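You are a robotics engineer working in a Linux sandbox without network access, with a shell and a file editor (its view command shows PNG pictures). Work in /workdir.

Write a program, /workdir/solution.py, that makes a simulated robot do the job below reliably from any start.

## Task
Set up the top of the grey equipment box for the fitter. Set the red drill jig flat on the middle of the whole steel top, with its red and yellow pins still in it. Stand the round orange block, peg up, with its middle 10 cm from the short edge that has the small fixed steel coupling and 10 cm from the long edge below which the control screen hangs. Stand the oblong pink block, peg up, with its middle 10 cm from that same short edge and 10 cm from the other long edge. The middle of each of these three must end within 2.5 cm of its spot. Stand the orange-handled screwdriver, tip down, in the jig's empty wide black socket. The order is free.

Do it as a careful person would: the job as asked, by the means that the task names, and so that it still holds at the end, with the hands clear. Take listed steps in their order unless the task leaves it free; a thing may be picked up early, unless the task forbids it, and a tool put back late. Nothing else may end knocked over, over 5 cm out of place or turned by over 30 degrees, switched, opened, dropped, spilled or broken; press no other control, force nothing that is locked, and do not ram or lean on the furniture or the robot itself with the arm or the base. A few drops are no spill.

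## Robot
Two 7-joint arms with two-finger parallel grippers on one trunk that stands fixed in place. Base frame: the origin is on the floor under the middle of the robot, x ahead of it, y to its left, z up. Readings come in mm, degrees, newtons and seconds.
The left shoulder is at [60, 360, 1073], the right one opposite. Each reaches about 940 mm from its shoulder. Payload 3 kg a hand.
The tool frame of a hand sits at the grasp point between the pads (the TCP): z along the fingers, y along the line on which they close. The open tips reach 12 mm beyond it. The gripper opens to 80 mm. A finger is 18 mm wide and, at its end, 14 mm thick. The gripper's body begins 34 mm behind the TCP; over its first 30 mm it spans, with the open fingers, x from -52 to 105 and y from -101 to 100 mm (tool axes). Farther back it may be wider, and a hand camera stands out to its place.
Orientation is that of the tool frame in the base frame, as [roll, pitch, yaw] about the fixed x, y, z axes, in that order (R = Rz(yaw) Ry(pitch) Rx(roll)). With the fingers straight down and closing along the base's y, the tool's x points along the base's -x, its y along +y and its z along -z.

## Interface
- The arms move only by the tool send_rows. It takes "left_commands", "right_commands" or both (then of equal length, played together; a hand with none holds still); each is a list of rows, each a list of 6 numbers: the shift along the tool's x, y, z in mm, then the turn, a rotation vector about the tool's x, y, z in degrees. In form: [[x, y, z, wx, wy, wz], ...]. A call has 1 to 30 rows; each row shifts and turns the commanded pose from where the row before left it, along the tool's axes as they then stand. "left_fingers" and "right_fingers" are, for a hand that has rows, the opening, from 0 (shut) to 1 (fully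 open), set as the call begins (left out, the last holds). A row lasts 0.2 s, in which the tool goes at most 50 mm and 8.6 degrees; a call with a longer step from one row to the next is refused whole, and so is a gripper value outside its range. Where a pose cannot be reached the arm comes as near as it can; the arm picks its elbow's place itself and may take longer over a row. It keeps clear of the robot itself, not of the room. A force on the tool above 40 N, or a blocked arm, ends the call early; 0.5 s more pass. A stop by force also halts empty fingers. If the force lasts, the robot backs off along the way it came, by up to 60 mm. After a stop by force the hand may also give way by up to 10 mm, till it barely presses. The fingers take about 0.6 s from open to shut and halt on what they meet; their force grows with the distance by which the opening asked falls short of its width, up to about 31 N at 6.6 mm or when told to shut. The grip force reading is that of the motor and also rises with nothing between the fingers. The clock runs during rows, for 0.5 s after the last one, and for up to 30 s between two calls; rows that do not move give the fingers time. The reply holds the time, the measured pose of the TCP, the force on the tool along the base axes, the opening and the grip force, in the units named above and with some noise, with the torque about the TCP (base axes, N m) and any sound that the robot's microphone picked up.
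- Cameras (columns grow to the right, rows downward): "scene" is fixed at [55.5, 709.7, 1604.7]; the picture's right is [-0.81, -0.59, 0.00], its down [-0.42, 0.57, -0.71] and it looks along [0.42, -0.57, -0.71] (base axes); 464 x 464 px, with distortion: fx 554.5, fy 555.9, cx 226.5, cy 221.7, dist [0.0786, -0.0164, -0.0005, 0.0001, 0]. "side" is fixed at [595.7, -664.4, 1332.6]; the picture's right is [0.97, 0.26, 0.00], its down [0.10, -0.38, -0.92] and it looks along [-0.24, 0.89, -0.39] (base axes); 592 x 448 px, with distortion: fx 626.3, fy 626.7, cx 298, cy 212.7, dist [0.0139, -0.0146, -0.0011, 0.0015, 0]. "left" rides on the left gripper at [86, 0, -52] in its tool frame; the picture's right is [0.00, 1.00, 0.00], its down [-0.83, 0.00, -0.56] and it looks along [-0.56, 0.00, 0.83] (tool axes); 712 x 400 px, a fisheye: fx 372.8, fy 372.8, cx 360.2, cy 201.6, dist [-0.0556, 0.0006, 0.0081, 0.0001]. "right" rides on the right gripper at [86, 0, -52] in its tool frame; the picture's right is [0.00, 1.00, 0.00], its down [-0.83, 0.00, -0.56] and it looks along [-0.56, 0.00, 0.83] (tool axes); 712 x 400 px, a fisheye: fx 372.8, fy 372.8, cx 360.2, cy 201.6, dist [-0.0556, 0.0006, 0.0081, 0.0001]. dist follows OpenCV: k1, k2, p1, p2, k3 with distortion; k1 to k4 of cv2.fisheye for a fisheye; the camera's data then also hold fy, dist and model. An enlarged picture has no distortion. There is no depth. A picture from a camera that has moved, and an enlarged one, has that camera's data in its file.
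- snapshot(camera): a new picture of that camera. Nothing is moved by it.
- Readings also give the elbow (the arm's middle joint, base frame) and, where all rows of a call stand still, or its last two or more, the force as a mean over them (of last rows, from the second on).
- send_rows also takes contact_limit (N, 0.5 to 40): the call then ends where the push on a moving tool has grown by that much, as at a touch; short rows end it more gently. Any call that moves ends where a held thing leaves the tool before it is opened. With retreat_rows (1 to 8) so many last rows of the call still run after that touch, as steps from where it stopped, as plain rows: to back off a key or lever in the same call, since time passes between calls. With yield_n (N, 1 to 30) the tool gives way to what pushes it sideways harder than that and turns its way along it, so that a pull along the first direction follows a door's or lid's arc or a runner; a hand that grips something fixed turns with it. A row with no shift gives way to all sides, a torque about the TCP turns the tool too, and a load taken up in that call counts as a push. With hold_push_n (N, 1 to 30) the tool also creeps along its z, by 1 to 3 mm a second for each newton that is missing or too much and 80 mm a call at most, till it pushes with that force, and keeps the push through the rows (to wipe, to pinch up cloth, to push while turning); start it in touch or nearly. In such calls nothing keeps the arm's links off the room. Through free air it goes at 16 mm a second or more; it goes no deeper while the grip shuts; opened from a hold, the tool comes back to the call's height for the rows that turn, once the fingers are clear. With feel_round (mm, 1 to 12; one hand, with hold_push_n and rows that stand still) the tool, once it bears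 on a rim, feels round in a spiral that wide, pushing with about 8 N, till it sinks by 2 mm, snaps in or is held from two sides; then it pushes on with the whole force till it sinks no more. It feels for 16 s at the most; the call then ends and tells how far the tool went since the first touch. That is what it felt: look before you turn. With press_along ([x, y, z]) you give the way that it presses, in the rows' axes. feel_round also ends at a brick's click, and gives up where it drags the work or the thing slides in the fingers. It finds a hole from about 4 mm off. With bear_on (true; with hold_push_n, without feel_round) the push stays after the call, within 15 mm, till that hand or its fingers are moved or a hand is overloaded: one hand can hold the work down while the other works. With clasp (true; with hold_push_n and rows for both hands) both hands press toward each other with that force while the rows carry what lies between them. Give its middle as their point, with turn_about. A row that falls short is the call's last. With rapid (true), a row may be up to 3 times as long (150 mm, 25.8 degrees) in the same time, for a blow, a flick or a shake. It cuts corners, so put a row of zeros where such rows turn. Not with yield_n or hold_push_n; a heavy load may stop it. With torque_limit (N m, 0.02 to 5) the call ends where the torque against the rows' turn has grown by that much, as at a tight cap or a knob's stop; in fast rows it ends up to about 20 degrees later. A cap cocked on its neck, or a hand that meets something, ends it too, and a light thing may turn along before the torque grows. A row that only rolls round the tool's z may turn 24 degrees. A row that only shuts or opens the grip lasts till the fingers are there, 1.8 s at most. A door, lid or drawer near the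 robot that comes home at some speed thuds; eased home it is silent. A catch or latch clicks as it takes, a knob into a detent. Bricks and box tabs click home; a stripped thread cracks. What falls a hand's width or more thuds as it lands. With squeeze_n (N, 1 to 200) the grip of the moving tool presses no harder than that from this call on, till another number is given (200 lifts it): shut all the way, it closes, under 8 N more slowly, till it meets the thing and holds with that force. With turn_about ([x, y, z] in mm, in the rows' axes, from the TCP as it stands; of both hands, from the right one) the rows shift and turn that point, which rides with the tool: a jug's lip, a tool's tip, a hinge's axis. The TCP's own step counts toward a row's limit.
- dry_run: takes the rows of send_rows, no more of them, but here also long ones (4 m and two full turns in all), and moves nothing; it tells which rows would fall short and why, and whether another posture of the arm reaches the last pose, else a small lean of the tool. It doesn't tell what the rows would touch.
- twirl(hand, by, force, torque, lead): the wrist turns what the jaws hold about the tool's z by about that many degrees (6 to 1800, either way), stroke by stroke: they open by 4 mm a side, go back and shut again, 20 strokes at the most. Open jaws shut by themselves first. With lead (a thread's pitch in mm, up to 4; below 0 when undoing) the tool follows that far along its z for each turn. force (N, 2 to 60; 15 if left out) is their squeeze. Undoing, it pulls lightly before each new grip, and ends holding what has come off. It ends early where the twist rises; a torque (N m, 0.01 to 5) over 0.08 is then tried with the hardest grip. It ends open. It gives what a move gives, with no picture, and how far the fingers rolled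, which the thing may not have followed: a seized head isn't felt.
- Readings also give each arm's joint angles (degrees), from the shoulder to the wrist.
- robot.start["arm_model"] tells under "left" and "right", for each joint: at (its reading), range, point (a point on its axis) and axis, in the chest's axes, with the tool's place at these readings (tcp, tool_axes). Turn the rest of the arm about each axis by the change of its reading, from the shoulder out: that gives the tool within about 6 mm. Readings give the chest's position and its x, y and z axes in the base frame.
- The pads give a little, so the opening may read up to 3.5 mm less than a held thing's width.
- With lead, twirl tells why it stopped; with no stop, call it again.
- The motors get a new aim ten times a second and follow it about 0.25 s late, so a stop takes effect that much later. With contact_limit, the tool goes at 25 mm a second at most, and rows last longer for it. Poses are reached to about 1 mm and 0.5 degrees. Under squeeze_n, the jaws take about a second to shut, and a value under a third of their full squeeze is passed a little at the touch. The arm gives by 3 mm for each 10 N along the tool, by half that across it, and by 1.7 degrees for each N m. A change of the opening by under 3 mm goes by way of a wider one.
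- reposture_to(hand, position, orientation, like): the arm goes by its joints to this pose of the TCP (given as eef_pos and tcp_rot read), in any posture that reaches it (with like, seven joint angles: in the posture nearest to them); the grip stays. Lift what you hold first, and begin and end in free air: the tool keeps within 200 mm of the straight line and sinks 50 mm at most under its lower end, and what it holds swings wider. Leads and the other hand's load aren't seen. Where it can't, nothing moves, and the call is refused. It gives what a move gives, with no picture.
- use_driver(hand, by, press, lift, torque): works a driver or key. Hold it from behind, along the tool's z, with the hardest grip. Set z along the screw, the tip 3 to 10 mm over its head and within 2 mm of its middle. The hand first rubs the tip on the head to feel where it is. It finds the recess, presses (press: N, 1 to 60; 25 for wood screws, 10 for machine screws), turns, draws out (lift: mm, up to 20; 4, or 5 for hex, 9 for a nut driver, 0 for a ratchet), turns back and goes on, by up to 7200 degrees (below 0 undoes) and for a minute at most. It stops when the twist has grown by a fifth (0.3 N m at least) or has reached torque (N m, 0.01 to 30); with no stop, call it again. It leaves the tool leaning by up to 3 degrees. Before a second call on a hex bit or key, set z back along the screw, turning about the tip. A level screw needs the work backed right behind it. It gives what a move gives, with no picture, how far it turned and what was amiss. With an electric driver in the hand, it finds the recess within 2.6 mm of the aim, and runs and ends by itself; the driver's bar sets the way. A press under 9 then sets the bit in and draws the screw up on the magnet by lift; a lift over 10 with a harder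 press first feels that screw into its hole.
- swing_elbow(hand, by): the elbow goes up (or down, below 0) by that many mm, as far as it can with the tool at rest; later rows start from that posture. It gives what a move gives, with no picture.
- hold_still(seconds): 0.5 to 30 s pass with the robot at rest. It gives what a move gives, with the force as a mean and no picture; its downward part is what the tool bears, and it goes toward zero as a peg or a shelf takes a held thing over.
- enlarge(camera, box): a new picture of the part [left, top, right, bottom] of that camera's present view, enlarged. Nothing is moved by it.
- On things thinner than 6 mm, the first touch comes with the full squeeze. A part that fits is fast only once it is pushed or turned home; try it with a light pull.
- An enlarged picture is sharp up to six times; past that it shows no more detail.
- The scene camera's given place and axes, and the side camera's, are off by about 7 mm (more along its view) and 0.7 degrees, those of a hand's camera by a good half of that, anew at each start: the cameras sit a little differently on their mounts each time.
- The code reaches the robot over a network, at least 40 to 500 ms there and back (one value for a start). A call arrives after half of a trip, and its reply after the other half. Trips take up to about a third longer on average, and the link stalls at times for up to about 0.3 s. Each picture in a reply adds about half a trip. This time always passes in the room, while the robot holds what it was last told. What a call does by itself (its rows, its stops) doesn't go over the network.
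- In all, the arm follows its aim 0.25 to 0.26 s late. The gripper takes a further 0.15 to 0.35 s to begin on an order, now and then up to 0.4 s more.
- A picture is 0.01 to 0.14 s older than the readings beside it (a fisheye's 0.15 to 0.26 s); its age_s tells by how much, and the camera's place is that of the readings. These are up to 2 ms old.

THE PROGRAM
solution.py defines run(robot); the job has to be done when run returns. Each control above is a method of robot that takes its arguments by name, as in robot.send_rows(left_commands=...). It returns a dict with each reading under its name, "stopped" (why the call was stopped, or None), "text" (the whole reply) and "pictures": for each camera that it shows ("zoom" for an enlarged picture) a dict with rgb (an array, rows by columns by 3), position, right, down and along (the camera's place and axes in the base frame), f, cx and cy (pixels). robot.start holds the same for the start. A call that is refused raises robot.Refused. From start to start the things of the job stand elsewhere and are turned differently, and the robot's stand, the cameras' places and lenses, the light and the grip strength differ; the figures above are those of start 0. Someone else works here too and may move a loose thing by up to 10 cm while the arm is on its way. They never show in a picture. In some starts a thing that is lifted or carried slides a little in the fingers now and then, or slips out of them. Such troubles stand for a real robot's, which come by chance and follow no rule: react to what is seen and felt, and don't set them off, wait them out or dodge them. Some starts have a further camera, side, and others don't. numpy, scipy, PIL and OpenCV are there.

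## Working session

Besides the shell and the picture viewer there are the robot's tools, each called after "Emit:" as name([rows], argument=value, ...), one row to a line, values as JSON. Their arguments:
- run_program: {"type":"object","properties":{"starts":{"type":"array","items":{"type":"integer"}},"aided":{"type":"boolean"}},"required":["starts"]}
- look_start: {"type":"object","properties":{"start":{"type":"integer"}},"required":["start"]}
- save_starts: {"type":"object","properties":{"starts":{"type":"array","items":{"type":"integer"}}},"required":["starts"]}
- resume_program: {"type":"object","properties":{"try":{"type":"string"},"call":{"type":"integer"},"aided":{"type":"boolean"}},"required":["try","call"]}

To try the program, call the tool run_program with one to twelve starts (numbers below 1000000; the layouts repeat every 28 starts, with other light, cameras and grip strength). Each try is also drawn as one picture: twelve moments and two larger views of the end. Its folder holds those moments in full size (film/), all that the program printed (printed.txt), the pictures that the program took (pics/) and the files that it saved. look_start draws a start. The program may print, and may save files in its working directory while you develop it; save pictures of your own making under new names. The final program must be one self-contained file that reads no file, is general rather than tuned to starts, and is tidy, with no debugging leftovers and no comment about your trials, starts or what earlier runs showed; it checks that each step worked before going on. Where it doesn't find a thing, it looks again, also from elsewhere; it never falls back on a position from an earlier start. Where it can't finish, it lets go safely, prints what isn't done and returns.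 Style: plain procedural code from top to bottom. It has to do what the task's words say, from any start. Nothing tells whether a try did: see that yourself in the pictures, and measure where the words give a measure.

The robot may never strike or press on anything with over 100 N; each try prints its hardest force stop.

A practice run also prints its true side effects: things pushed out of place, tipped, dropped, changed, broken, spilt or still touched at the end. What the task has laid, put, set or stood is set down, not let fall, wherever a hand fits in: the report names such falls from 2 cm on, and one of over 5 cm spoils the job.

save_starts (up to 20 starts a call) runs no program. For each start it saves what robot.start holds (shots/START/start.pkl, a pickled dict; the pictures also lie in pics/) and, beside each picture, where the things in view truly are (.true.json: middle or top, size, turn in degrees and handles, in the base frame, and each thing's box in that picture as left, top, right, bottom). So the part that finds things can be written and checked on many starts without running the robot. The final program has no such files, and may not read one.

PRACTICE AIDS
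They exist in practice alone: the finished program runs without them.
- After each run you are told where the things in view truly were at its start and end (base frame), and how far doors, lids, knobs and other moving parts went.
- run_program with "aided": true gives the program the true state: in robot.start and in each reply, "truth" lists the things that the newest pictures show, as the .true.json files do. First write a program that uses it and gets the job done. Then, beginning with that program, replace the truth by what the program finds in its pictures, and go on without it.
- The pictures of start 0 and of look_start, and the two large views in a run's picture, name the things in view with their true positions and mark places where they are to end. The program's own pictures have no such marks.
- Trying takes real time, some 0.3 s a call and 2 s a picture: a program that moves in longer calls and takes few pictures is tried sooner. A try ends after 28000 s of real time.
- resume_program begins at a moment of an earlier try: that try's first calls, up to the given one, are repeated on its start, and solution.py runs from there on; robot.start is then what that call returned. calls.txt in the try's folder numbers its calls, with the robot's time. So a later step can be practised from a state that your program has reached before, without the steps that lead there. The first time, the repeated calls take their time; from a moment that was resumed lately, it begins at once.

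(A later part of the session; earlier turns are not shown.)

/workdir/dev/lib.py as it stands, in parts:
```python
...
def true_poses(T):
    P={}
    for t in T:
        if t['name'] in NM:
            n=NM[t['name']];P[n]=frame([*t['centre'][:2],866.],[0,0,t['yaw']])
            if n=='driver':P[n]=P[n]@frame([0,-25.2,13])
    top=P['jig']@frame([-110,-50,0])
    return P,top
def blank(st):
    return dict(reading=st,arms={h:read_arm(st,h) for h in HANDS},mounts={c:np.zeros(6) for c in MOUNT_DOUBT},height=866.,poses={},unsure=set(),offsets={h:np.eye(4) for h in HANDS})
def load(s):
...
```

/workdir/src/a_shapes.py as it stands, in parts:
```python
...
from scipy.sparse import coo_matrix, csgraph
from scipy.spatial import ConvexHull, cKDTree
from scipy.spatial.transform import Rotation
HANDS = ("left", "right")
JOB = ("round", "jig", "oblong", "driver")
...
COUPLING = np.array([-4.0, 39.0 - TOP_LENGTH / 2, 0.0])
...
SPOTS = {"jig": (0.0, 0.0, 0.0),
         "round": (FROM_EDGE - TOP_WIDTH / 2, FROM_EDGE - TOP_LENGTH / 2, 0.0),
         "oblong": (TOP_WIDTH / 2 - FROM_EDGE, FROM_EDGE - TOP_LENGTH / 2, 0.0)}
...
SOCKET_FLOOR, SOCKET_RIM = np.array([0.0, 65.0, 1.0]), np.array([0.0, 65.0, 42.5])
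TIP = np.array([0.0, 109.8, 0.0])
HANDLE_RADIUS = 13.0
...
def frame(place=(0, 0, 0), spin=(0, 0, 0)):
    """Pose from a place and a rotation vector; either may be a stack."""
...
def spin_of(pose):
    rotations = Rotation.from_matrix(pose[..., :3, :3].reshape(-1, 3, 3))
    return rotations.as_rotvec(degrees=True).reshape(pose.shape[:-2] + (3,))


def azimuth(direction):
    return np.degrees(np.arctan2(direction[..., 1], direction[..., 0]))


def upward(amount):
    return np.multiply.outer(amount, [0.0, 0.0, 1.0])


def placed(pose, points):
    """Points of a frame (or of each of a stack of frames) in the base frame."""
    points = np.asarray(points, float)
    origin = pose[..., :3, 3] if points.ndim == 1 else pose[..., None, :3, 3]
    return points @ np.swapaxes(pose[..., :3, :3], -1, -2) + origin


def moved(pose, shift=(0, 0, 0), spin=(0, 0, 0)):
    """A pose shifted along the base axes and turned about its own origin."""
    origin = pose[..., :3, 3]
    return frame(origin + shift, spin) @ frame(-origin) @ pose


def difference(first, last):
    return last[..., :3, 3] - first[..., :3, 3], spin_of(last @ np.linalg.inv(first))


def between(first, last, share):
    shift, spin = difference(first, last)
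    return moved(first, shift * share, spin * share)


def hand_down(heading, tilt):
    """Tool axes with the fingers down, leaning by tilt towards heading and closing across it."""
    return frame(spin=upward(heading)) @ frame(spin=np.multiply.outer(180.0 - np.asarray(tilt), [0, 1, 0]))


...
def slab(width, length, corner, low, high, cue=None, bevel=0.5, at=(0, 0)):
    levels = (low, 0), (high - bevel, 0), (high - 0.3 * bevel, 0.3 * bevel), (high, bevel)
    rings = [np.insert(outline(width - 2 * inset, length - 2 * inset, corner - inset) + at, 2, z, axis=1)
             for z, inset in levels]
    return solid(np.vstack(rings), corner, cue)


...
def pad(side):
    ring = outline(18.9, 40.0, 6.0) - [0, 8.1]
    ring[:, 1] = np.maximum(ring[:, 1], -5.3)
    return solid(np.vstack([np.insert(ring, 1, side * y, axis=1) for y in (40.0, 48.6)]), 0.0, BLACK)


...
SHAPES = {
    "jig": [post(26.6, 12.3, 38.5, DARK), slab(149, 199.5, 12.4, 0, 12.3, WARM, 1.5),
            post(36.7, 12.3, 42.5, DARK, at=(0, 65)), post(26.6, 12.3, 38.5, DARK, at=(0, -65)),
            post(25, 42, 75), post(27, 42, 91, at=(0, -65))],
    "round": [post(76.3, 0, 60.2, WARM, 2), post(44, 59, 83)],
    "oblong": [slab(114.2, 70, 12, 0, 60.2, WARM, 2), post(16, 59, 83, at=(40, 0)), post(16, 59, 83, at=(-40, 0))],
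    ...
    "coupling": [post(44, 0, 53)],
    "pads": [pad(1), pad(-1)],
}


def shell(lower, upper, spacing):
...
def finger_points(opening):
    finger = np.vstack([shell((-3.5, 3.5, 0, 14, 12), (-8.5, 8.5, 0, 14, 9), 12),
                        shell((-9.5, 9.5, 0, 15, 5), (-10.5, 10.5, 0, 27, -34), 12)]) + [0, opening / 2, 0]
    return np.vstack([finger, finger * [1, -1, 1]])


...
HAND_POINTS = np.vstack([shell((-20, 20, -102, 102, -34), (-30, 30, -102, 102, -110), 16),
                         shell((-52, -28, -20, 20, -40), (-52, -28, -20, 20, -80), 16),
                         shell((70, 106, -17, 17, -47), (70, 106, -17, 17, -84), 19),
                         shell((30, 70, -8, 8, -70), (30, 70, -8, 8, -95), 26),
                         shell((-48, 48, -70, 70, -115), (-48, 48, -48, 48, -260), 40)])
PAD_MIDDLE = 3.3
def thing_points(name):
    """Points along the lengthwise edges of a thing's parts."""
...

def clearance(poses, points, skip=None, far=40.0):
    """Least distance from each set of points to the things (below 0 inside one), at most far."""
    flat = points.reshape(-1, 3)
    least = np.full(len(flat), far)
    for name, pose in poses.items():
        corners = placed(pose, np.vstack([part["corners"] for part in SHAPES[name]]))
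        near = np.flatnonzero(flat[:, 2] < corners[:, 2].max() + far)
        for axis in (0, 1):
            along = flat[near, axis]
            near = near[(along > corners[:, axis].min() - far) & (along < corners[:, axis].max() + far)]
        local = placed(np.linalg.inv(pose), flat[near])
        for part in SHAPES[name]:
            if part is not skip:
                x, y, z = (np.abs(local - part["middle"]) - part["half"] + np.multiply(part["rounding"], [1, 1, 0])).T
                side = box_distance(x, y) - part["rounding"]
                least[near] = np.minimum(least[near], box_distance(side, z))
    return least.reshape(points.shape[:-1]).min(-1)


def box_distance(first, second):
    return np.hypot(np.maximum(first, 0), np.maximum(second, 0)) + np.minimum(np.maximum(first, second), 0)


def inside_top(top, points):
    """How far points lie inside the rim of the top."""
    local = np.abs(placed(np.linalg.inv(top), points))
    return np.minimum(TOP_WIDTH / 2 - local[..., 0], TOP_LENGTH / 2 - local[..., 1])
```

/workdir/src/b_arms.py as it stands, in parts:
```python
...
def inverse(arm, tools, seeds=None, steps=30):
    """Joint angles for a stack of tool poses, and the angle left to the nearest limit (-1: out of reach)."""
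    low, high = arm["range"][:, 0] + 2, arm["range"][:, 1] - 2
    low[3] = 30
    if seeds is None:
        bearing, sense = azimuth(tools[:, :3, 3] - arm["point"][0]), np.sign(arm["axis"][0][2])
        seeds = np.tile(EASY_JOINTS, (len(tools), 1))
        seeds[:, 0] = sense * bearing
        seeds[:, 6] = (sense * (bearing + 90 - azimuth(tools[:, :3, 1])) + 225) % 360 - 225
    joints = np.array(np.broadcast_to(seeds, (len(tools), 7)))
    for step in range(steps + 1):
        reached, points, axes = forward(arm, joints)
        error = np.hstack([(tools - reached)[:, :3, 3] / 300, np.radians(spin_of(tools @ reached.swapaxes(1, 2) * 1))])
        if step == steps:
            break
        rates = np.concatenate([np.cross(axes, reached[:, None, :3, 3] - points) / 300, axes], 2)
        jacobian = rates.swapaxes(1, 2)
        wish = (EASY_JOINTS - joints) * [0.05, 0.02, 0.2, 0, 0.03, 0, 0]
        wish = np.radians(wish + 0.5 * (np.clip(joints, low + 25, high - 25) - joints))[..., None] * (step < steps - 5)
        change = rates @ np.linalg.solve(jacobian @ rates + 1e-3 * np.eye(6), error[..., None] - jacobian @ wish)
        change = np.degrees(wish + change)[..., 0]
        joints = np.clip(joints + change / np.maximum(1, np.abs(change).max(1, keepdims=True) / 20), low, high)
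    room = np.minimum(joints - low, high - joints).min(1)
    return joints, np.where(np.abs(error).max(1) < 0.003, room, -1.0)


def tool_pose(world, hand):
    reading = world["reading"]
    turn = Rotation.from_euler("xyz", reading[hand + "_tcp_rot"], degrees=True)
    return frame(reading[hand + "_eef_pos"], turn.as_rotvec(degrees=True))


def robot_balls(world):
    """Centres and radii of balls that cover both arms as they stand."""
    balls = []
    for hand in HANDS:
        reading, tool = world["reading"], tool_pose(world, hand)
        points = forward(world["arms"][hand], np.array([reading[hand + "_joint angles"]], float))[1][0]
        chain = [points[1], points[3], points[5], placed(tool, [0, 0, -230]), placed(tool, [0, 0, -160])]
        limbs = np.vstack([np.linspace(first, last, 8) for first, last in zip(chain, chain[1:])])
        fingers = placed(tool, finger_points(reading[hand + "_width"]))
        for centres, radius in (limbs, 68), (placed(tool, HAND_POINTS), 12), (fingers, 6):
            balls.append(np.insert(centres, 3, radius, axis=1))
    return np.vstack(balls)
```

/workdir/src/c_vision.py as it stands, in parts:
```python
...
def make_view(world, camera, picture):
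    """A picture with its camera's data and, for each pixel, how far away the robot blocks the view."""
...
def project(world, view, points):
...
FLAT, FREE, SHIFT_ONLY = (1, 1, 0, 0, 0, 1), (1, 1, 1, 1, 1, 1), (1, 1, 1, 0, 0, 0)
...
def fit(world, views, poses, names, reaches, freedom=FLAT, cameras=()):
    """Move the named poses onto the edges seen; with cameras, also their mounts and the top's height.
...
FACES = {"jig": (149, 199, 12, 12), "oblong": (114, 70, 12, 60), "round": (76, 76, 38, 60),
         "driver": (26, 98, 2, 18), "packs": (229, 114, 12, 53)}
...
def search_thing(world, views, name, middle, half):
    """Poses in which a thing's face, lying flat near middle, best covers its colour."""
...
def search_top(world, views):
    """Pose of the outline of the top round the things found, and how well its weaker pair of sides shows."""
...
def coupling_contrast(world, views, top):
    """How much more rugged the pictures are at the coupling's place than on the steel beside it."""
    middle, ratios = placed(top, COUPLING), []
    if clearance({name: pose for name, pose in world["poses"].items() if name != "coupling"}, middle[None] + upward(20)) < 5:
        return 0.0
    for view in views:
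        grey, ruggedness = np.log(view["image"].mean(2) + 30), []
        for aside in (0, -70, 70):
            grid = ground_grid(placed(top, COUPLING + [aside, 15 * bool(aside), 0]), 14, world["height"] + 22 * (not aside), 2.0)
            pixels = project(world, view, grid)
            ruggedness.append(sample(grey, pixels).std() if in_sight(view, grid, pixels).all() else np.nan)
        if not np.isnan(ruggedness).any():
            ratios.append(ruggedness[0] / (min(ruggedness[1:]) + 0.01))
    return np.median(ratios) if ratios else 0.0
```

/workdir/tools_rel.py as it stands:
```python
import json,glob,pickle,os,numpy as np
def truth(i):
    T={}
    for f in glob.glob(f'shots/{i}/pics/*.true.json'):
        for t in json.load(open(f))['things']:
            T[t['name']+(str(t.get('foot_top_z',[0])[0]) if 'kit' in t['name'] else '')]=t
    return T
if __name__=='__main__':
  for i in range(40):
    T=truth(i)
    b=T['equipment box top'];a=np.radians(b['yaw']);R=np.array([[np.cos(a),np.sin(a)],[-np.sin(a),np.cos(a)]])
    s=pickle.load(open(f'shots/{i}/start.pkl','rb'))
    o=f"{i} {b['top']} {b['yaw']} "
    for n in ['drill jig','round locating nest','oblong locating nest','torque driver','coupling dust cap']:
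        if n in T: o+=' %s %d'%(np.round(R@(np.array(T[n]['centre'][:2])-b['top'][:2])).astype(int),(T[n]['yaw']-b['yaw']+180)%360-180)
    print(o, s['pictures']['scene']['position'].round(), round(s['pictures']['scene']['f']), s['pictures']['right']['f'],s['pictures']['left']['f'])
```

View /workdir/v/a.png

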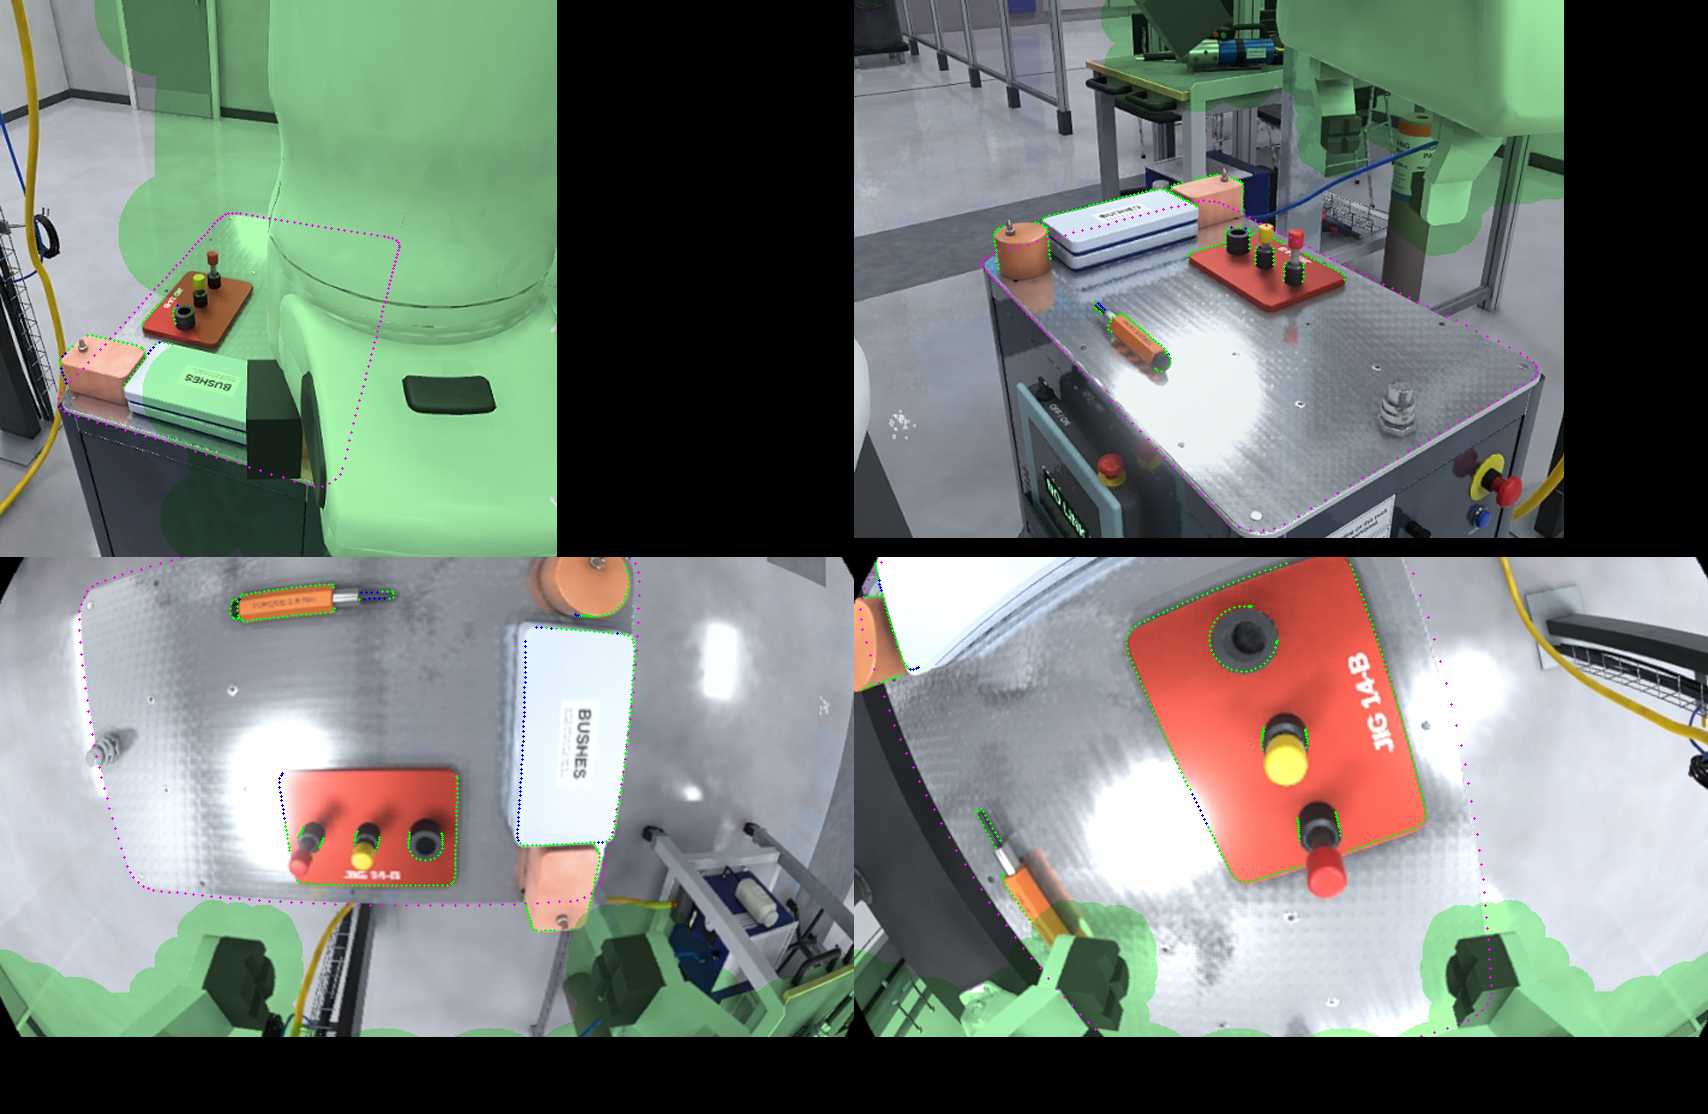

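```bash
cd /workdir; python - <<'E'
import re
s=open('src/a_shapes.py').read()
s=s.replace("from scipy.spatial import ConvexHull, cKDTree","from scipy.spatial import ConvexHull, cKDTree")
a=s.index("def clearance(");b=s.index("def box_distance")
s=s[:a]+'''def gaps(things, points, skip=None):
    """Distance from each set of points to each part of the (name, pose) things: below 0 inside, FAR at most."""
    flat = points.reshape(-1, 3)
    found = [np.full(len(flat) // points.shape[-2], FAR)]
    for name, pose in things:
        corners = placed(pose, np.vstack([part["corners"] for part in SHAPES[name]]))
        near = np.flatnonzero(flat[:, 2] < corners[:, 2].max() + FAR)
        for axis in (0, 1):
            along = flat[near, axis]
            near = near[(along > corners[:, axis].min() - FAR) & (along < corners[:, axis].max() + FAR)]
        local = placed(np.linalg.inv(pose), flat[near])
        for part in SHAPES[name]:
            if part is not skip:
                x, y, z = (np.abs(local - part["middle"]) - part["half"] + np.multiply(part["rounding"], [1, 1, 0])).T
                found.append(found[0].copy())
                np.minimum.at(found[-1], near // points.shape[-2], box_distance(box_distance(x, y) - part["rounding"], z))
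    return np.reshape(found, (-1, *points.shape[:-2]))


def crowding(distances):
    """Cost of coming that near to each part."""
    return (30 / np.maximum(distances, 0.5) - 30 / FAR + 20 * np.maximum(-distances, 0)).sum(0)


'''+s[b:]
s=s.replace('''    "pads": [pad(1), pad(-1)],
}''','''    "pads": [pad(1), pad(-1)],
    "room for the hand": [slab(216, 70, 10, 18, 80)],
}
FAR = 30.0''')
open('src/a_shapes.py','w').write(s)
s=open('src/c_vision.py').read()
s=s.replace('''    if clearance({name: pose for name, pose in world["poses"].items() if name != "coupling"}, middle[None] + upward(20)) < 5:
''','''    if gaps(world["poses"].items(), middle[None] + upward(10)).min() < 5:
''')
open('src/c_vision.py','w').write(s)
s=open('src/b_arms.py').read()
s=s.replace("np.radians(spin_of(tools @ reached.swapaxes(1, 2) * 1))])","np.radians(spin_of(turn))])").replace("        error = np.hstack([(tools - reached)","        turn = tools[:, :3, :3] @ reached[:, :3, :3].swapaxes(1, 2)\n        error = np.hstack([(tools - reached)")
s=s.replace('''def robot_balls(world):''','''def grip_pose(world, hand):
    """The tool pose, shifted to where the hand's camera sees the pads."""
    return tool_pose(world, hand) @ world["pad shifts"][hand]


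def robot_balls(world):''')
open('src/b_arms.py','w').write(s)
E
cat > src/d_move.py <<'E'

# ---------------------------------------------------------------- moving

def command(world, name, **arguments):
    world["reading"] = getattr(world["robot"], name)(**arguments)
    return world["reading"]


def miss(world, hand, pose):
    """How far the hand is from a pose, with a degree counted as 2 mm."""
    shift, spin = difference(grip_pose(world, hand), pose)
    return np.linalg.norm(shift) + 2 * np.linalg.norm(spin)


def follow(world, hand, poses, step=30.0, **options):
    """Take the hand through poses. False if it is stopped or falls short."""
    way = [grip_pose(world, hand)]
    for pose in poses:
        shift, spin = difference(way[-1], pose)
        count = int(max(np.linalg.norm(shift) / step, np.linalg.norm(spin) / 6)) + 1
        way += list(between(way[-1], pose, np.arange(1, count + 1)[:, None] / count))
    for first in range(1, len(way), 30):
        part = np.array([grip_pose(world, hand), *way[first:first + 30]])
        tools = part @ np.linalg.inv(world["pad shifts"][hand])
        steps = np.linalg.inv(tools[:-1]) @ tools[1:]
        rows = np.c_[steps[:, :3, 3], spin_of(steps)].tolist()
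        if command(world, "send_rows", **{hand + "_commands": rows}, **options)["stopped"]:
            return False
        if np.linalg.norm(difference(grip_pose(world, hand), part[-1])[0]) > 15 or miss(world, hand, part[-1]) > 20:
            return False
    return True


def settle(world, hand, pose):
    """Bring the hand exactly to a pose close by."""
    for _ in range(3):
        if miss(world, hand, pose) > 0.8:
            follow(world, hand, [pose], 15)
    return miss(world, hand, pose) < 4


def set_fingers(world, hand, opening):
    reading = command(world, "send_rows", **{hand + "_commands": [[0.0] * 6], hand + "_fingers": opening / 80})
    return reading[hand + "_width"]


def skyline(world):
    """Height of the tallest thing on the top."""
    corners = [placed(pose, part["corners"]) for name, pose in world["poses"].items() for part in SHAPES[name]]
    return np.vstack([*corners, upward([world["height"] + 90])])[:, 2].max()


def above(world, hand, poses):
    """The poses raised just clear of all things, and further to where the arm may travel by its joints."""
    lowest = placed(poses, np.vstack([HAND_POINTS, finger_points(80)]))[..., 2].min(-1)
    inward = (world["arms"][hand]["point"][0] - poses[..., :3, 3]) * [1, 1, 0]
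    reach = np.linalg.norm(inward, axis=-1, keepdims=True)
    clear = moved(poses, upward(np.maximum(skyline(world) + 8 - lowest, 0)))
    rise = np.maximum(skyline(world) + 70 + 60 * (poses[..., 2, 2] > -0.8) - lowest, 0)
    return clear, moved(poses, upward(rise) + inward / reach * 45 * (reach > 600) * (rise > 0)[..., None])


def travel(world, hand, pose, joints):
    """Rise clear of the things, then go by the joints to a pose in free air."""
    clear, high = above(world, hand, grip_pose(world, hand))
    if miss(world, hand, high) > 8:
        follow(world, hand, [clear, high])
    if miss(world, hand, above(world, hand, grip_pose(world, hand))[0]) > 1:
        return False
    tool = pose @ np.linalg.inv(world["pad shifts"][hand])
    angles = Rotation.from_matrix(tool[:3, :3]).as_euler("xyz", degrees=True)
    world["parked"].discard(hand)
    try:
        command(world, "reposture_to", hand=hand, position=tool[:3, 3].tolist(), orientation=angles.tolist(),
                like=joints.tolist())
    except world["robot"].Refused:
        return False
    return miss(world, hand, pose) < 15


def travel_to_best(world, hand, poses, costs):
    """Travel to the cheapest of some poses that the arm reaches with ease."""
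    joints, room = inverse(world["arms"][hand], poses)
    order = [index for index in np.argsort(costs) if room[index] > 8 and np.isfinite(costs[index])]
    return any(travel(world, hand, poses[index], joints[index]) for index in order[:3])


def park(world, hand):
    """Put a hand high up on its own side, with its camera on the middle of the top."""
    if hand not in world["parked"]:
        side, middle = (1 if hand == "left" else -1), world["middle"]
        place = np.array([420.0, side * np.clip(side * middle[1] + 450, 400, 600), world["height"] + 400])
        sight = middle - place
        slant = np.degrees(np.arctan2(np.linalg.norm(sight[:2]), -sight[2]))
        swings, tilts = np.array(list(itertools.product(range(-60, 61, 10), range(0, 31, 5))), float).T
        poses = frame(place) @ hand_down(azimuth(sight) + swings, tilts)
        if travel_to_best(world, hand, poses, np.abs(swings) + np.abs(slant - 30 - tilts)):
            world["parked"].add(hand)
    return hand in world["parked"]


def other(hand):
    return HANDS[hand == "left"]


def aim_camera(world, hand, target, distance, heading, tilt):
    """Point a hand's camera at a target, as nearly from the given distance and direction as the arm can."""
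    swings, tilts, farther = np.array(list(itertools.product(range(-90, 91, 15), range(-30, 31, 10), (1, 1.25, 1.5)))).T
    sight = np.array([86, 0, -52]) + np.outer(distance * farther, [-0.43, 0, 0.9])
    poses = frame(target) @ hand_down(heading + swings, tilts) @ frame(-sight)
    x, y, z = poses[:, :3, 3].T
    allowed = (z > skyline(world) + 85) & (x > 280) & (y * (1 if hand == "left" else -1) > -200)
    costs = np.where(allowed, np.abs(swings) + np.abs(tilts - tilt) + 80 * (farther - 1), np.inf)
    return park(world, other(hand)) and travel_to_best(world, hand, poses, costs)

E
cat > src/e_look.py <<'E'

# ---------------------------------------------------------------- looking

def take_views(world, cameras, zoom_on=None):
    """New pictures; with zoom_on, a camera that is far from that point gives an enlarged one."""
    command(world, "hold_still", seconds=0.5)
    views = []
    for camera in cameras:
        view = make_view(world, camera, world["robot"].snapshot(camera=camera)["pictures"][camera])
        if zoom_on is not None and np.linalg.norm(zoom_on - view["position"]) > 300:
            pixel, half = project(world, view, zoom_on), 140 * view["f"] / np.linalg.norm(zoom_on - view["position"])
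            size = view["blocked"].shape[::-1]
            if (pixel > 0).all() and (pixel < size).all():
                box = np.clip([pixel - half, pixel + half], 0, size).astype(int).ravel().tolist()
                view = make_view(world, camera, world["robot"].enlarge(camera=camera, box=box)["pictures"]["zoom"])
        views.append(view)
    return views


def lies_flat(world, driver):
    return abs(driver[2, 1]) < 0.01 and abs(driver[2, 3] - world["height"] - HANDLE_RADIUS) < 1.5


def try_pose(world, views, name, seed, reaches=(12, 8, 4, 2)):
    """Fit a thing from a guess. Returns the share of its outline that is seen to match, its size, and the pose."""
    trials = []
    for freedom in (FLAT,) if name != "driver" else (FLAT, FREE) if lies_flat(world, seed) else (FREE,):
        if not trials or trials[0][0] < 0.65:
            poses = {thing: pose for thing, pose in world["poses"].items() if thing not in world["unsure"]}
            poses[name] = seed
            matched, count = fit(world, views, poses, [name], reaches, freedom)[name]
            trials.append((matched / (count + 10) - 0.1 * len(trials), count, poses[name]))
    return max(trials, key=lambda trial: trial[0])


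def guesses(world, views, name):
    """Poses from which to look for a thing that isn't just where it was thought to be."""
    old, seeds = world["poses"].get(name), []
    if old is not None and name == "driver" and not lies_flat(world, old):
        across = np.cross(old[:3, 1], world["gripping axis"])
        seeds += [moved(old, old[:3, 1] * slide) for slide in (-40, -20, 20, 40)]
        seeds += [frame(placed(old, pivot), axis * angle) @ frame(-placed(old, pivot)) @ old
                  for pivot in (TIP * 0, TIP * 0.7) for axis in (across, world["gripping axis"]) for angle in (-14, 14)]
    if old is not None and name not in world["unsure"]:
        return seeds + search_thing(world, views, name, old[:3, 3], 220)
    return seeds + search_thing(world, views, name, world["middle"], 450 if "top" in world else 700)


def update(world, views, name, wanted, enough=0.5):
    """Bring a thing's pose up to date. A wanted thing that doesn't show clearly is marked as unsure."""
    best = (0.0, 0, None)
    if name in world["poses"]:
        best = try_pose(world, views, name, world["poses"][name], (8, 4, 2, 1.5))
        if best[1] < 30 and not wanted:
            return
    if best[0] < (0.8 if wanted else 0.65):
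        for seed in guesses(world, views, name):
            trial = try_pose(world, views, name, seed)
            if trial[0] > best[0] + 0.03 and trial[1] >= 30:
                best = trial
    if best[0] > enough:
        world["poses"][name] = best[2]
        world["unsure"].discard(name)
    elif wanted:
        world["unsure"].add(name)


def look(world, wanted, cameras=HANDS, zoom_on=None):
    """Take pictures and update all things. True if the wanted ones were seen."""
    views = take_views(world, cameras, zoom_on)
    for name in FACES:
        update(world, views, name, name in wanted)
    return not world["unsure"] & set(wanted)


def calibrate_pads(world, hand, views):
    """Measure where the open pads are in the tool frame, as this hand's camera sees them."""
    shifts = []
    for view in views:
        if view["camera"] == hand:
            poses = {"pads": view["tool"]}
            bare = dict(view, blocked=np.full_like(view["blocked"], 1e4))
            matched, count = fit(world, [bare], poses, ["pads"], (5, 3, 2, 1, 1), SHIFT_ONLY)["pads"]
            if matched > 0.6 * count > 0:
                shifts.append(placed(np.linalg.inv(view["tool"]), poses["pads"][:3, 3]))
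    if shifts:
        world["pad shifts"][hand] = frame(np.median(shifts, 0))


def survey(world, views, swing):
    """Add pictures from several sides, calibrate the cameras on the things, and find the top and its coupling."""
    for name in FACES:
        update(world, views, name, True, 0.2)
    if not set(JOB) - world["unsure"]:
        world["middle"] = world["middle"] + [0, 8 * swing, 0]
    else:
        world["middle"] = search_top(world, views)[0][:3, 3]
    centre = world["poses"]["jig"][:3, 3] if "jig" in world["poses"] else world["middle"]
    for hand, side in zip(HANDS[::-1], (-1, 1)):
        bearing = azimuth(centre - world["arms"][hand]["point"][0]) + swing
        for aim in ((world["middle"] + [0, 120 * side, 0], 480, swing, -25), (centre, 280, bearing - 80, -15),
                    (centre, 260, bearing, 15), (centre, 280, bearing + 80, -15)):
            if aim_camera(world, hand, *aim):
                views += take_views(world, [hand])

    for enough in (0.2, 0.45):
        for name in FACES:
            update(world, views, name, True, enough)
        names = [name for name in JOB if name not in world["unsure"]]
        if not names:
            return False
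        fit(world, views, world["poses"], names, (10, 6, 3, 2, 1.5, 1.5), cameras=world["cameras"])
    for hand in HANDS:
        calibrate_pads(world, hand, views)

    top, strength = search_top(world, views)
    ends = [top, top @ frame(spin=upward(180))]
    contrasts = [coupling_contrast(world, views, end) for end in ends]
    if strength < 0.1 or max(contrasts) < max(3, 1.5 * min(contrasts)):
        return False
    world["top"] = ends[np.argmax(contrasts)]
    world["middle"] = top[:3, 3]
    world["poses"]["coupling"] = world["top"] @ frame(COUPLING)
    update(world, views, "packs", True, 0.45)
    return True


def look_elsewhere(world, name, attempt):
    """Look for a thing with both hands, from sides that change with each attempt."""
    target = world["poses"][name][:3, 3] if name in world["poses"] and attempt % 2 == 0 else world["middle"]
    views = []
    for hand, side in zip(HANDS, (1, -1)):
        if aim_camera(world, hand, target, 330 + 120 * (attempt % 2), side * (35 * attempt % 140 - 70), -10):
            views += take_views(world, [hand])
    views += take_views(world, [camera for camera in world["cameras"] if camera not in HANDS])
    for thing in FACES:
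        update(world, views, thing, thing == name or thing in world["unsure"])

E
cat > src/f_plan.py <<'E'

# ---------------------------------------------------------------- planning

# Opening before the grip, widths read when held, weight (N), places for the middle of the pads
# (best first), and turns about the vertical that a carry may give the thing.
GRIPS = {
    "round": {"opening": 80, "held": (72, 79), "weight": 3, "places": [(0, 0, 49), (0, 0, 53)], "turns": (0,)},
    "jig": {"opening": 46, "held": (24.3, 29.5), "weight": 12, "places": [(0, 0, 40.3)], "turns": (0, -20, 20, -45, 45)},
    "oblong": {"opening": 80, "held": (66, 73.5), "weight": 2.5, "turns": (0, -30, 30, -60, 60, -90, 90),
               "places": [(x, 0, z) for x in (0, -8, 8) for z in (45, 49, 53)]},
    "driver": {"opening": 44, "held": (23, 32), "weight": 2.5, "turns": (0, -45, 45, -90, 90),
               "places": [(0, y, 0) for y in (3, -7, 13, -20, 26)]},
}
LOAD_POINTS = {name: thing_points(name) for name in (*JOB, "room for the hand")}
TIP_HOVER = 18.0


def goal(world, name):
    """A thing's pose on its spot, turned as it is now."""
    pose = world["poses"][name]
    return moved(pose, placed(world["top"], SPOTS[name]) - pose[:3, 3])


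def tip_in_jig(world):
    """The screwdriver's tip measured from the floor of the socket, and the angle of its lean."""
    driver = world["poses"]["driver"]
    return placed(driver, TIP) - placed(world["poses"]["jig"], SOCKET_FLOOR), np.degrees(np.arccos(-driver[2, 1]))


def in_place(world, name):
    if name not in world["poses"] or name == "driver" and "jig" not in world["poses"]:
        return False
    if name == "driver":
        tip, lean = tip_in_jig(world)
        return np.linalg.norm(tip[:2]) < 13 and tip[2] < 12 and lean < 22
    return np.linalg.norm(difference(world["poses"][name], goal(world, name))[0]) < 15


def riders(world, name):
    """The things that move when this one is carried."""
    return [name, "driver"] if name == "jig" and in_place(world, "driver") else [name]


def bystanders(world, name):
    return [(thing, pose) for thing, pose in world["poses"].items() if thing not in riders(world, name)]


def hand_gaps(world, things, poses, name):
    """Distances from the hand, open for the named thing, to things and to the top itself."""
    body, fingers = placed(poses, HAND_POINTS), placed(poses, finger_points(GRIPS[name]["opening"]))
    lowest = np.minimum(body[..., 2].min(-1), fingers[..., 2].min(-1))
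    return np.concatenate([gaps(things, body), gaps(things, fingers, SHAPES[name][0]),
                           np.minimum(lowest - world["height"] + 1, FAR)[None]])


def strain(room):
    """Cost of working that near to a joint's limit."""
    return np.where(room > 3, 80 / np.clip(room, 3, 30), np.inf)


def grasp_options(world, name):
    """For each hand the poses in which it can grip a thing, with joint angles and costs."""
    pose, places = world["poses"][name], GRIPS[name]["places"]
    headings = {"oblong": (0, 180), "driver": (-90, 90)}.get(name, range(0, 360, 15))
    ranks, headings, tilts = np.array(list(itertools.product(range(len(places)), headings, (0, -10, 10, -20, 20, -27, 27)))).T
    grasps = (frame(placed(pose, places)[ranks]) @ hand_down(azimuth(pose[:3, 1]) - 90 + headings, tilts)
              @ frame([0, 0, -PAD_MIDDLE]))
    distances = hand_gaps(world, world["poses"].items(), grasps, name)
    costs = crowding(distances) + 0.7 * ranks + 0.2 * np.abs(tilts) * (name != "driver")
    for failed in world["failed grasps"]:
        shift, spin = difference(failed, grasps)
        costs += 15 * (np.linalg.norm(shift, axis=1) < 20) * (np.linalg.norm(spin, axis=1) < 14)
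    grasps, costs = grasps[distances.min(0) > 0.5], costs[distances.min(0) > 0.5]
    options = {}
    for hand in HANDS if len(grasps) else ():
        joints, room = inverse(world["arms"][hand], grasps)
        room = np.minimum(room, inverse(world["arms"][hand], above(world, hand, grasps)[0], joints, 12)[1])
        if (room > 3).any():
            options[hand] = grasps[room > 3], joints[room > 3], (costs + strain(room))[room > 3]
    return options


def top_grid(world, anchor, spacing):
    """Places in a square grid through anchor that lie on the top."""
    line = np.arange(-720, 721, spacing)
    grid = anchor + np.array(list(itertools.product(line, line, [0]))) @ world["top"][:3, :3].T
    return grid[inside_top(world["top"], grid) > min(40, inside_top(world["top"], anchor) - 1)]


def route(world, name, hand, grasp, shift, turn, joints, end_joints):
    """The lowest way to carry a gripped thing round the others: poses of the hand and the cost, or None."""
    pose = world["poses"][name]
    start = pose[:3, 3]
    cells = np.vstack([start, start + shift, top_grid(world, start, 16)]) - start
    gone, left = np.linalg.norm(cells, axis=1), np.linalg.norm(cells - shift, axis=1)
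    share = (gone / (gone + left + 1e-6))[:, None]

    def carried(shifts, shares):
        return frame(start + shifts, upward(turn) * shares) @ frame(-start)

    moves = carried(cells, share)
    room = inverse(world["arms"][hand], moves @ grasp, joints + (end_joints - joints) * share, 15)[1]
    load = np.vstack([placed(pose, LOAD_POINTS[name]), placed(grasp, np.vstack([HAND_POINTS, finger_points(80)]))])
    pairs = cKDTree(cells).query_pairs(24, output_type="ndarray")
    lengths = np.linalg.norm(cells[pairs[:, 0]] - cells[pairs[:, 1]], axis=1) + 1
    near_rim = np.maximum(70 - inside_top(world["top"], start + cells), 0) / 15
    for lift in (9, 21, 35, 51, 68, 100):
        low = load[load[:, 2] + lift < skyline(world) + FAR] + upward(lift)
        distances = gaps(bystanders(world, name), placed(moves, low))
        least = distances.min(0)
        needed = np.minimum(5, np.minimum(least[0] - 1 + gone / 12, least[1] - 1 + left / 12))
        costs = np.where(least >= needed, crowding(distances) + strain(room) + near_rim, np.inf)
        weights = lengths * costs[pairs].mean(1)
        usable = np.isfinite(weights)
        graph = coo_matrix((weights[usable], pairs[usable].T), (len(cells),) * 2)
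        totals, previous = csgraph.dijkstra(graph, False, 1, True)
        if np.isfinite(totals[0]):
            way = [0]
            while way[-1] != 1:
                way.append(previous[way[-1]])
            way = np.c_[cells, share][way]
            way[1:-1] = (way[:-2] + way[1:-1] + way[2:]) / 3
            return carried(way[:, :3] + upward(lift), way[:, 3:]) @ grasp, 0.6 * (lift - 9) + totals[0] / 600
    return None


def plan_carry(world, name, options, spots, spot_costs):
    """The best way to move a thing to one of the spots, or None."""
    pose, candidates = world["poses"][name], []
    for hand, (grasps, joints, costs) in options.items():
        grip, spot, turn = np.array(list(itertools.product(range(len(grasps)), range(len(spots)), GRIPS[name]["turns"]))).T
        moves = frame(spots[spot], upward(turn)) @ frame(-pose[:3, 3])
        ends = moves @ grasps[grip]
        end_joints, room = inverse(world["arms"][hand], ends, joints[grip], 22)
        totals = costs[grip] + spot_costs[spot] + strain(room) + 0.06 * np.abs(turn)
        best = np.argsort(totals)[:min(200, (room > 3).sum())]
        if len(best):
            others = bystanders(world, name)
            distances = np.concatenate([hand_gaps(world, others, ends[best], name)[:-1],
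                                        gaps(others, placed(moves[best] @ pose, LOAD_POINTS[name]))])
            totals = totals[best] + crowding(distances)
            candidates += [(total, hand, grasps[grip[i]], spots[spot[i]] - pose[:3, 3], turn[i], joints[grip[i]], end_joints[i])
                           for total, i, gap in zip(totals, best, distances.min(0)) if gap > 2]
    plan, tried = None, []
    for total, hand, grasp, shift, turn, joints, end_joints in sorted(candidates, key=lambda candidate: candidate[0]):
        if len(tried) == 8 or plan and total > plan["cost"] - 8:
            break
        if all(np.abs(np.r_[joints, end_joints] - earlier).max() > 9 for earlier in tried):
            tried.append(np.r_[joints, end_joints])
            found = route(world, name, hand, grasp, shift, turn, joints, end_joints)
            if found and (not plan or total + found[1] < plan["cost"]):
                plan = {"name": name, "hand": hand, "grasp": grasp, "joints": joints, "way": found[0], "cost": total + found[1]}
    return plan


def claims(world, name):
    """What a thing must keep clear of: the others, and the room to grip the screwdriver while it lies."""
    things = bystanders(world, name)
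    if name != "driver" and "driver" in world["poses"] and not in_place(world, "driver"):
        things.append(("room for the hand", world["poses"]["driver"]))
    return things


def plan_aside(world, name, options):
    """Move a thing to a free place that both arms reach well and that is nobody else's spot."""
    pose = world["poses"][name]
    spots = top_grid(world, pose[:3, 3], 20)
    spots[:, 2] = world["height"] + HANDLE_RADIUS * (name == "driver")
    things = claims(world, name) + [(thing, goal(world, thing)) for thing in SPOTS if thing != name and thing in world["poses"]]
    points = np.vstack([LOAD_POINTS[name], *[LOAD_POINTS["room for the hand"]] * (name == "driver")])
    distances = gaps(things, placed(moved(pose, spots - pose[:3, 3]), points))
    reach = np.max([np.linalg.norm((spots - arm["point"][0])[:, :2], axis=1) for arm in world["arms"].values()], 0)
    way = np.linalg.norm(spots - pose[:3, 3], axis=1)
    costs = crowding(distances) + np.maximum(reach - 700, 0) / 6 + np.maximum(80 - inside_top(world["top"], spots), 0) / 5
    if name in SPOTS:
        costs += np.linalg.norm(spots - goal(world, name)[:3, 3], axis=1) / 25
    chosen = []
    for index in np.argsort(costs + way / 50):
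        if distances[:, index].min() > 6 and way[index] > 15 and len(chosen) < 6:
            if all(np.linalg.norm(spots[index] - spots[earlier]) > 55 for earlier in chosen):
                chosen.append(index)
    return plan_carry(world, name, options, spots[chosen], (costs + way / 50)[chosen]) if chosen else None


def plan_stand(world, options):
    """The best way to turn the screwdriver tip down and bring it over the socket, or None."""
    pose, jig = world["poses"]["driver"], world["poses"]["jig"]
    start, lean = pose[:3, 3], np.degrees(np.arccos(-pose[2, 1]))
    pitch = np.cross(pose[:3, 1], [0, 0, -1]) * lean / max(np.sin(np.radians(lean)), 1e-9)
    hover = placed(jig, SOCKET_RIM) + upward(TIP_HOVER + TIP[1])
    seated = placed(jig, SOCKET_FLOOR) + upward(TIP[1])
    first_turns = (0, -40, 40, -80, 80) if lean > 45 else (0,)
    for lift, extra in (22, 0), (60, 0), (100, 50):
        raised = np.r_[start[:2], max(start[2], world["height"] + HANDLE_RADIUS + lift)]
        upright = np.r_[start[:2], hover[2] + extra]
        shares = np.linspace(0, 1, 7)
        places = np.vstack([np.linspace(raised, upright, 7), np.linspace(upright, hover + upward(extra), 7), hover, seated])
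        plan = None
        for hand, (grasps, joints, costs) in options.items():
            grip, first, second = np.array(list(itertools.product(range(len(grasps)), first_turns, range(-90, 91, 30)))).T
            pitches = np.outer(np.r_[shares, [1] * 9], pitch)
            yaws = np.outer(first, np.r_[shares, [1] * 9]) + np.outer(second, np.r_[[0] * 7, shares, 1, 1])
            moves = frame(places, upward(yaws)) @ frame(spin=pitches) @ frame(-start)
            ways, angles = moves @ grasps[grip, None], joints[grip]
            alive, least_room = np.arange(len(grip)), np.full(len(grip), 90.0)
            for step in range(len(places)):
                if len(alive):
                    new_angles, room = inverse(world["arms"][hand], ways[alive, step], angles[alive], 10)
                    smooth = np.abs(new_angles - angles[alive]).max(1) < 40
                    angles[alive], least_room[alive] = new_angles, np.minimum(least_room[alive], np.where(smooth, room, -1))
                    alive = alive[least_room[alive] > 3]
            level = np.degrees(np.arcsin(-ways[:, -1, 2, 2]))
            totals = costs[grip] + 2 * strain(least_room) + 0.05 * (np.abs(first) + np.abs(second)) + 0.4 * (27 - level)
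            best = np.argsort(totals)[:min(60, len(alive))]
            if not len(best):
                continue
            others = bystanders(world, "driver")
            load = placed(moves[best, :-1] @ pose, LOAD_POINTS["driver"])
            distances = np.concatenate([hand_gaps(world, others, ways[best], "driver").min(-1), gaps(others, load).min(-1),
                                        np.minimum(load[..., 2].min((1, 2)) - world["height"], FAR)[None]])
            totals = np.where(distances.min(0) > 5, totals[best] + crowding(distances), np.inf)
            if totals.min() < (plan["cost"] if plan else np.inf):
                index = best[totals.argmin()]
                plan = {"name": "driver", "hand": hand, "grasp": grasps[grip[index]], "joints": joints[grip[index]],
                        "turning": ways[index, :7], "crossing": ways[index, 7:-1], "cost": totals.min()}
        if plan:
            return plan
    return None


def in_the_way(world, name):
    """The loose things that take up a thing's spot or, for the screwdriver, the room to grip it."""
    if name == "driver":
        points = placed(world["poses"][name], LOAD_POINTS["room for the hand"])
    else:
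        points = placed(goal(world, name), LOAD_POINTS[name])
    things = [thing for thing, pose in claims(world, name) if gaps([(thing, pose)], points).min() < 3]
    return [thing for thing in JOB if thing in things or thing == "driver" and "room for the hand" in things]


def next_plan(world, open_jobs):
    """Move a thing to its spot if that can be done; else move one aside, to pass it on or to make room."""
    if "jig" in open_jobs or "jig" in world["unsure"]:
        open_jobs = [name for name in open_jobs if name != "driver"]
    aside = []
    for name in open_jobs:
        plan, blockers = None, in_the_way(world, name)
        if name == "driver":
            plan = plan_stand(world, grasp_options(world, name))
        elif not blockers:
            plan = plan_carry(world, name, grasp_options(world, name), goal(world, name)[None, :3, 3], np.zeros(1))
        if plan:
            return plan
        aside += [*blockers, name]
    for name in dict.fromkeys(aside):
        plan = name not in world["unsure"] and plan_aside(world, name, grasp_options(world, name))
        if plan:
            return plan
    return None

E
sed -i 's/offsets={h:np.eye(4) for h in HANDS})/**{"pad shifts":{h:np.eye(4) for h in HANDS},"failed grasps":[],"gripping axis":np.array([1.,0,0])})/' dev/lib.py
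cat > dev/t2.py <<'E'
exec(open('dev/lib.py').read())
def setup(s):
    st=pickle.load(open(f'/workdir/shots/{s}/start.pkl','rb'));W=blank(st)
    W['poses'],W['top']=true_poses(truth(s).values());W['poses']['coupling']=W['top']@frame(COUPLING);W['middle']=W['top'][:3,3]
    return W
def describe(W,p):
    g=p['grasp'];tilt=np.degrees(np.arcsin(-g[2,0]));hd=azimuth(g[:3,1])-90
    o=f"{p['name']}:{p['hand'][0]} h{(hd+180)%360-180:.0f} t{tilt:.0f} z{g[2,3]-866:.0f} c{p['cost']:.0f}"
    if 'way' in p:
        w=p['way'];o+=f" lift{w[0][2,3]-g[2,3]:.0f} turn{difference(g,w[-1])[1][2]:.0f} len{np.linalg.norm(np.diff(w[:,:3,3],axis=0),axis=1).sum():.0f}"
    else:
        e=p['crossing'][-1];o+=f" az{azimuth(e[:3,2]):.0f} lev{np.degrees(np.arcsin(-e[2,2])):.0f} cam{'UP' if e[2,0]>0 else 'DN'}"
    return o
def simulate(W):
    o=[]
    for k in range(10):
        jobs=[n for n in JOB if not in_place(W,n)]
        if not jobs:break
        t0=time.time();p=next_plan(W,jobs)
        if not p:o.append('FAIL '+str(jobs));break
        o.append(describe(W,p)+f' {time.time()-t0:.0f}s');n=p['name']
        if 'way' in p:
            m=frame([0,0,p['grasp'][2,3]-p['way'][0][2,3]])@p['way'][-1]@np.linalg.inv(p['grasp'])
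            for r in riders(W,n):W['poses'][r]=m@W['poses'][r]
            if not in_place(W,n):o[-1]+=' ->'+str(placed(np.linalg.inv(W['top']),W['poses'][n][:3,3])[:2].round())
        else:W['poses'][n]=frame([0,0,-59.5])@p['crossing'][-1]@np.linalg.inv(p['grasp'])@W['poses'][n]
    return o
if __name__=='__main__':
  print(len(HAND_POINTS),len(finger_points(40)),{n:len(p) for n,p in LOAD_POINTS.items()})
  for s in map(int,sys.argv[1:]):
    W=setup(s);print(s,W['middle'][:2].round(),' | '.join(simulate(W)),flush=True)
E
export OMP_NUM_THREADS=1 OPENBLAS_NUM_THREADS=1; python dev/t2.py 0 1 5 & python dev/t2.py 23 21 17; wait
```

```text
426 144 {'round': 144, 'jig': 242, 'oblong': 144, 'driver': 83, 'room for the hand': 108}
0 [479. 160.] round:l h0 t0 z56 c13 lift9 turn0 len575 1s | jig:r h45 t0 z44 c22 lift9 turn0 len124 1s | oblong:r h-179 t10 z56 c25 lift9 turn-90 len532 1s | driver:l h-90 t27 z16 c17 az90 lev27 camUP 4s
1 [554. 343.] round:l h0 t0 z56 c17 lift9 turn0 len608 1s | jig:l h-45 t0 z44 c22 lift9 turn0 len124 1s | oblong:l h1 t0 z56 c13 lift9 turn-0 len532 1s | driver:r h90 t27 z16 c29 az20 lev27 camUP 5s
426 144 {'round': 144, 'jig': 242, 'oblong': 144, 'driver': 83, 'room for the hand': 108}
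23 [752.  90.] round:l h0 t0 z56 c13 lift9 turn0 len575 1s | jig:l h-60 t27 z43 c24 lift9 turn0 len124 1s | driver:l h-90 t-27 z16 c20 az-90 lev27 camDN 5s | oblong:l h1 t20 z56 c101 lift68 turn0 len548 7s ->[-155.  -85.] | oblong:r h1 t20 z56 c28 lift21 turn0 len330 1s
5 [618.  90.] round:l h-180 t0 z56 c17 lift9 turn0 len575 1s | jig:l h-45 t0 z44 c22 lift9 turn0 len124 1s | oblong:l h1 t20 z56 c28 lift9 turn-30 len536 1s | driver:r h90 t27 z16 c20 az-30 lev27 camUP 5s
21 [504. -77.] round:r h0 t-10 z56 c24 lift9 turn0 len584 1s | jig:l h-45 t0 z44 c22 lift9 turn0 len124 1s | oblong:r h1 t20 z56 c25 lift9 turn0 len532 1s | driver:l h-90 t-27 z16 c20 az-90 lev27 camDN 6s
17 [604. -67.] round:r h-180 t0 z56 c15 lift9 turn0 len580 1s | jig:l h-45 t0 z44 c22 lift9 turn0 len124 1s | driver:r h90 t27 z16 c20 az-60 lev27 camUP 5s | oblong:l h1 t0 z56 c73 lift68 turn-0 len554 8s ->[-155.  -85.] | oblong:r h-179 t0 z56 c19 lift21 turn-0 len328 2s
```

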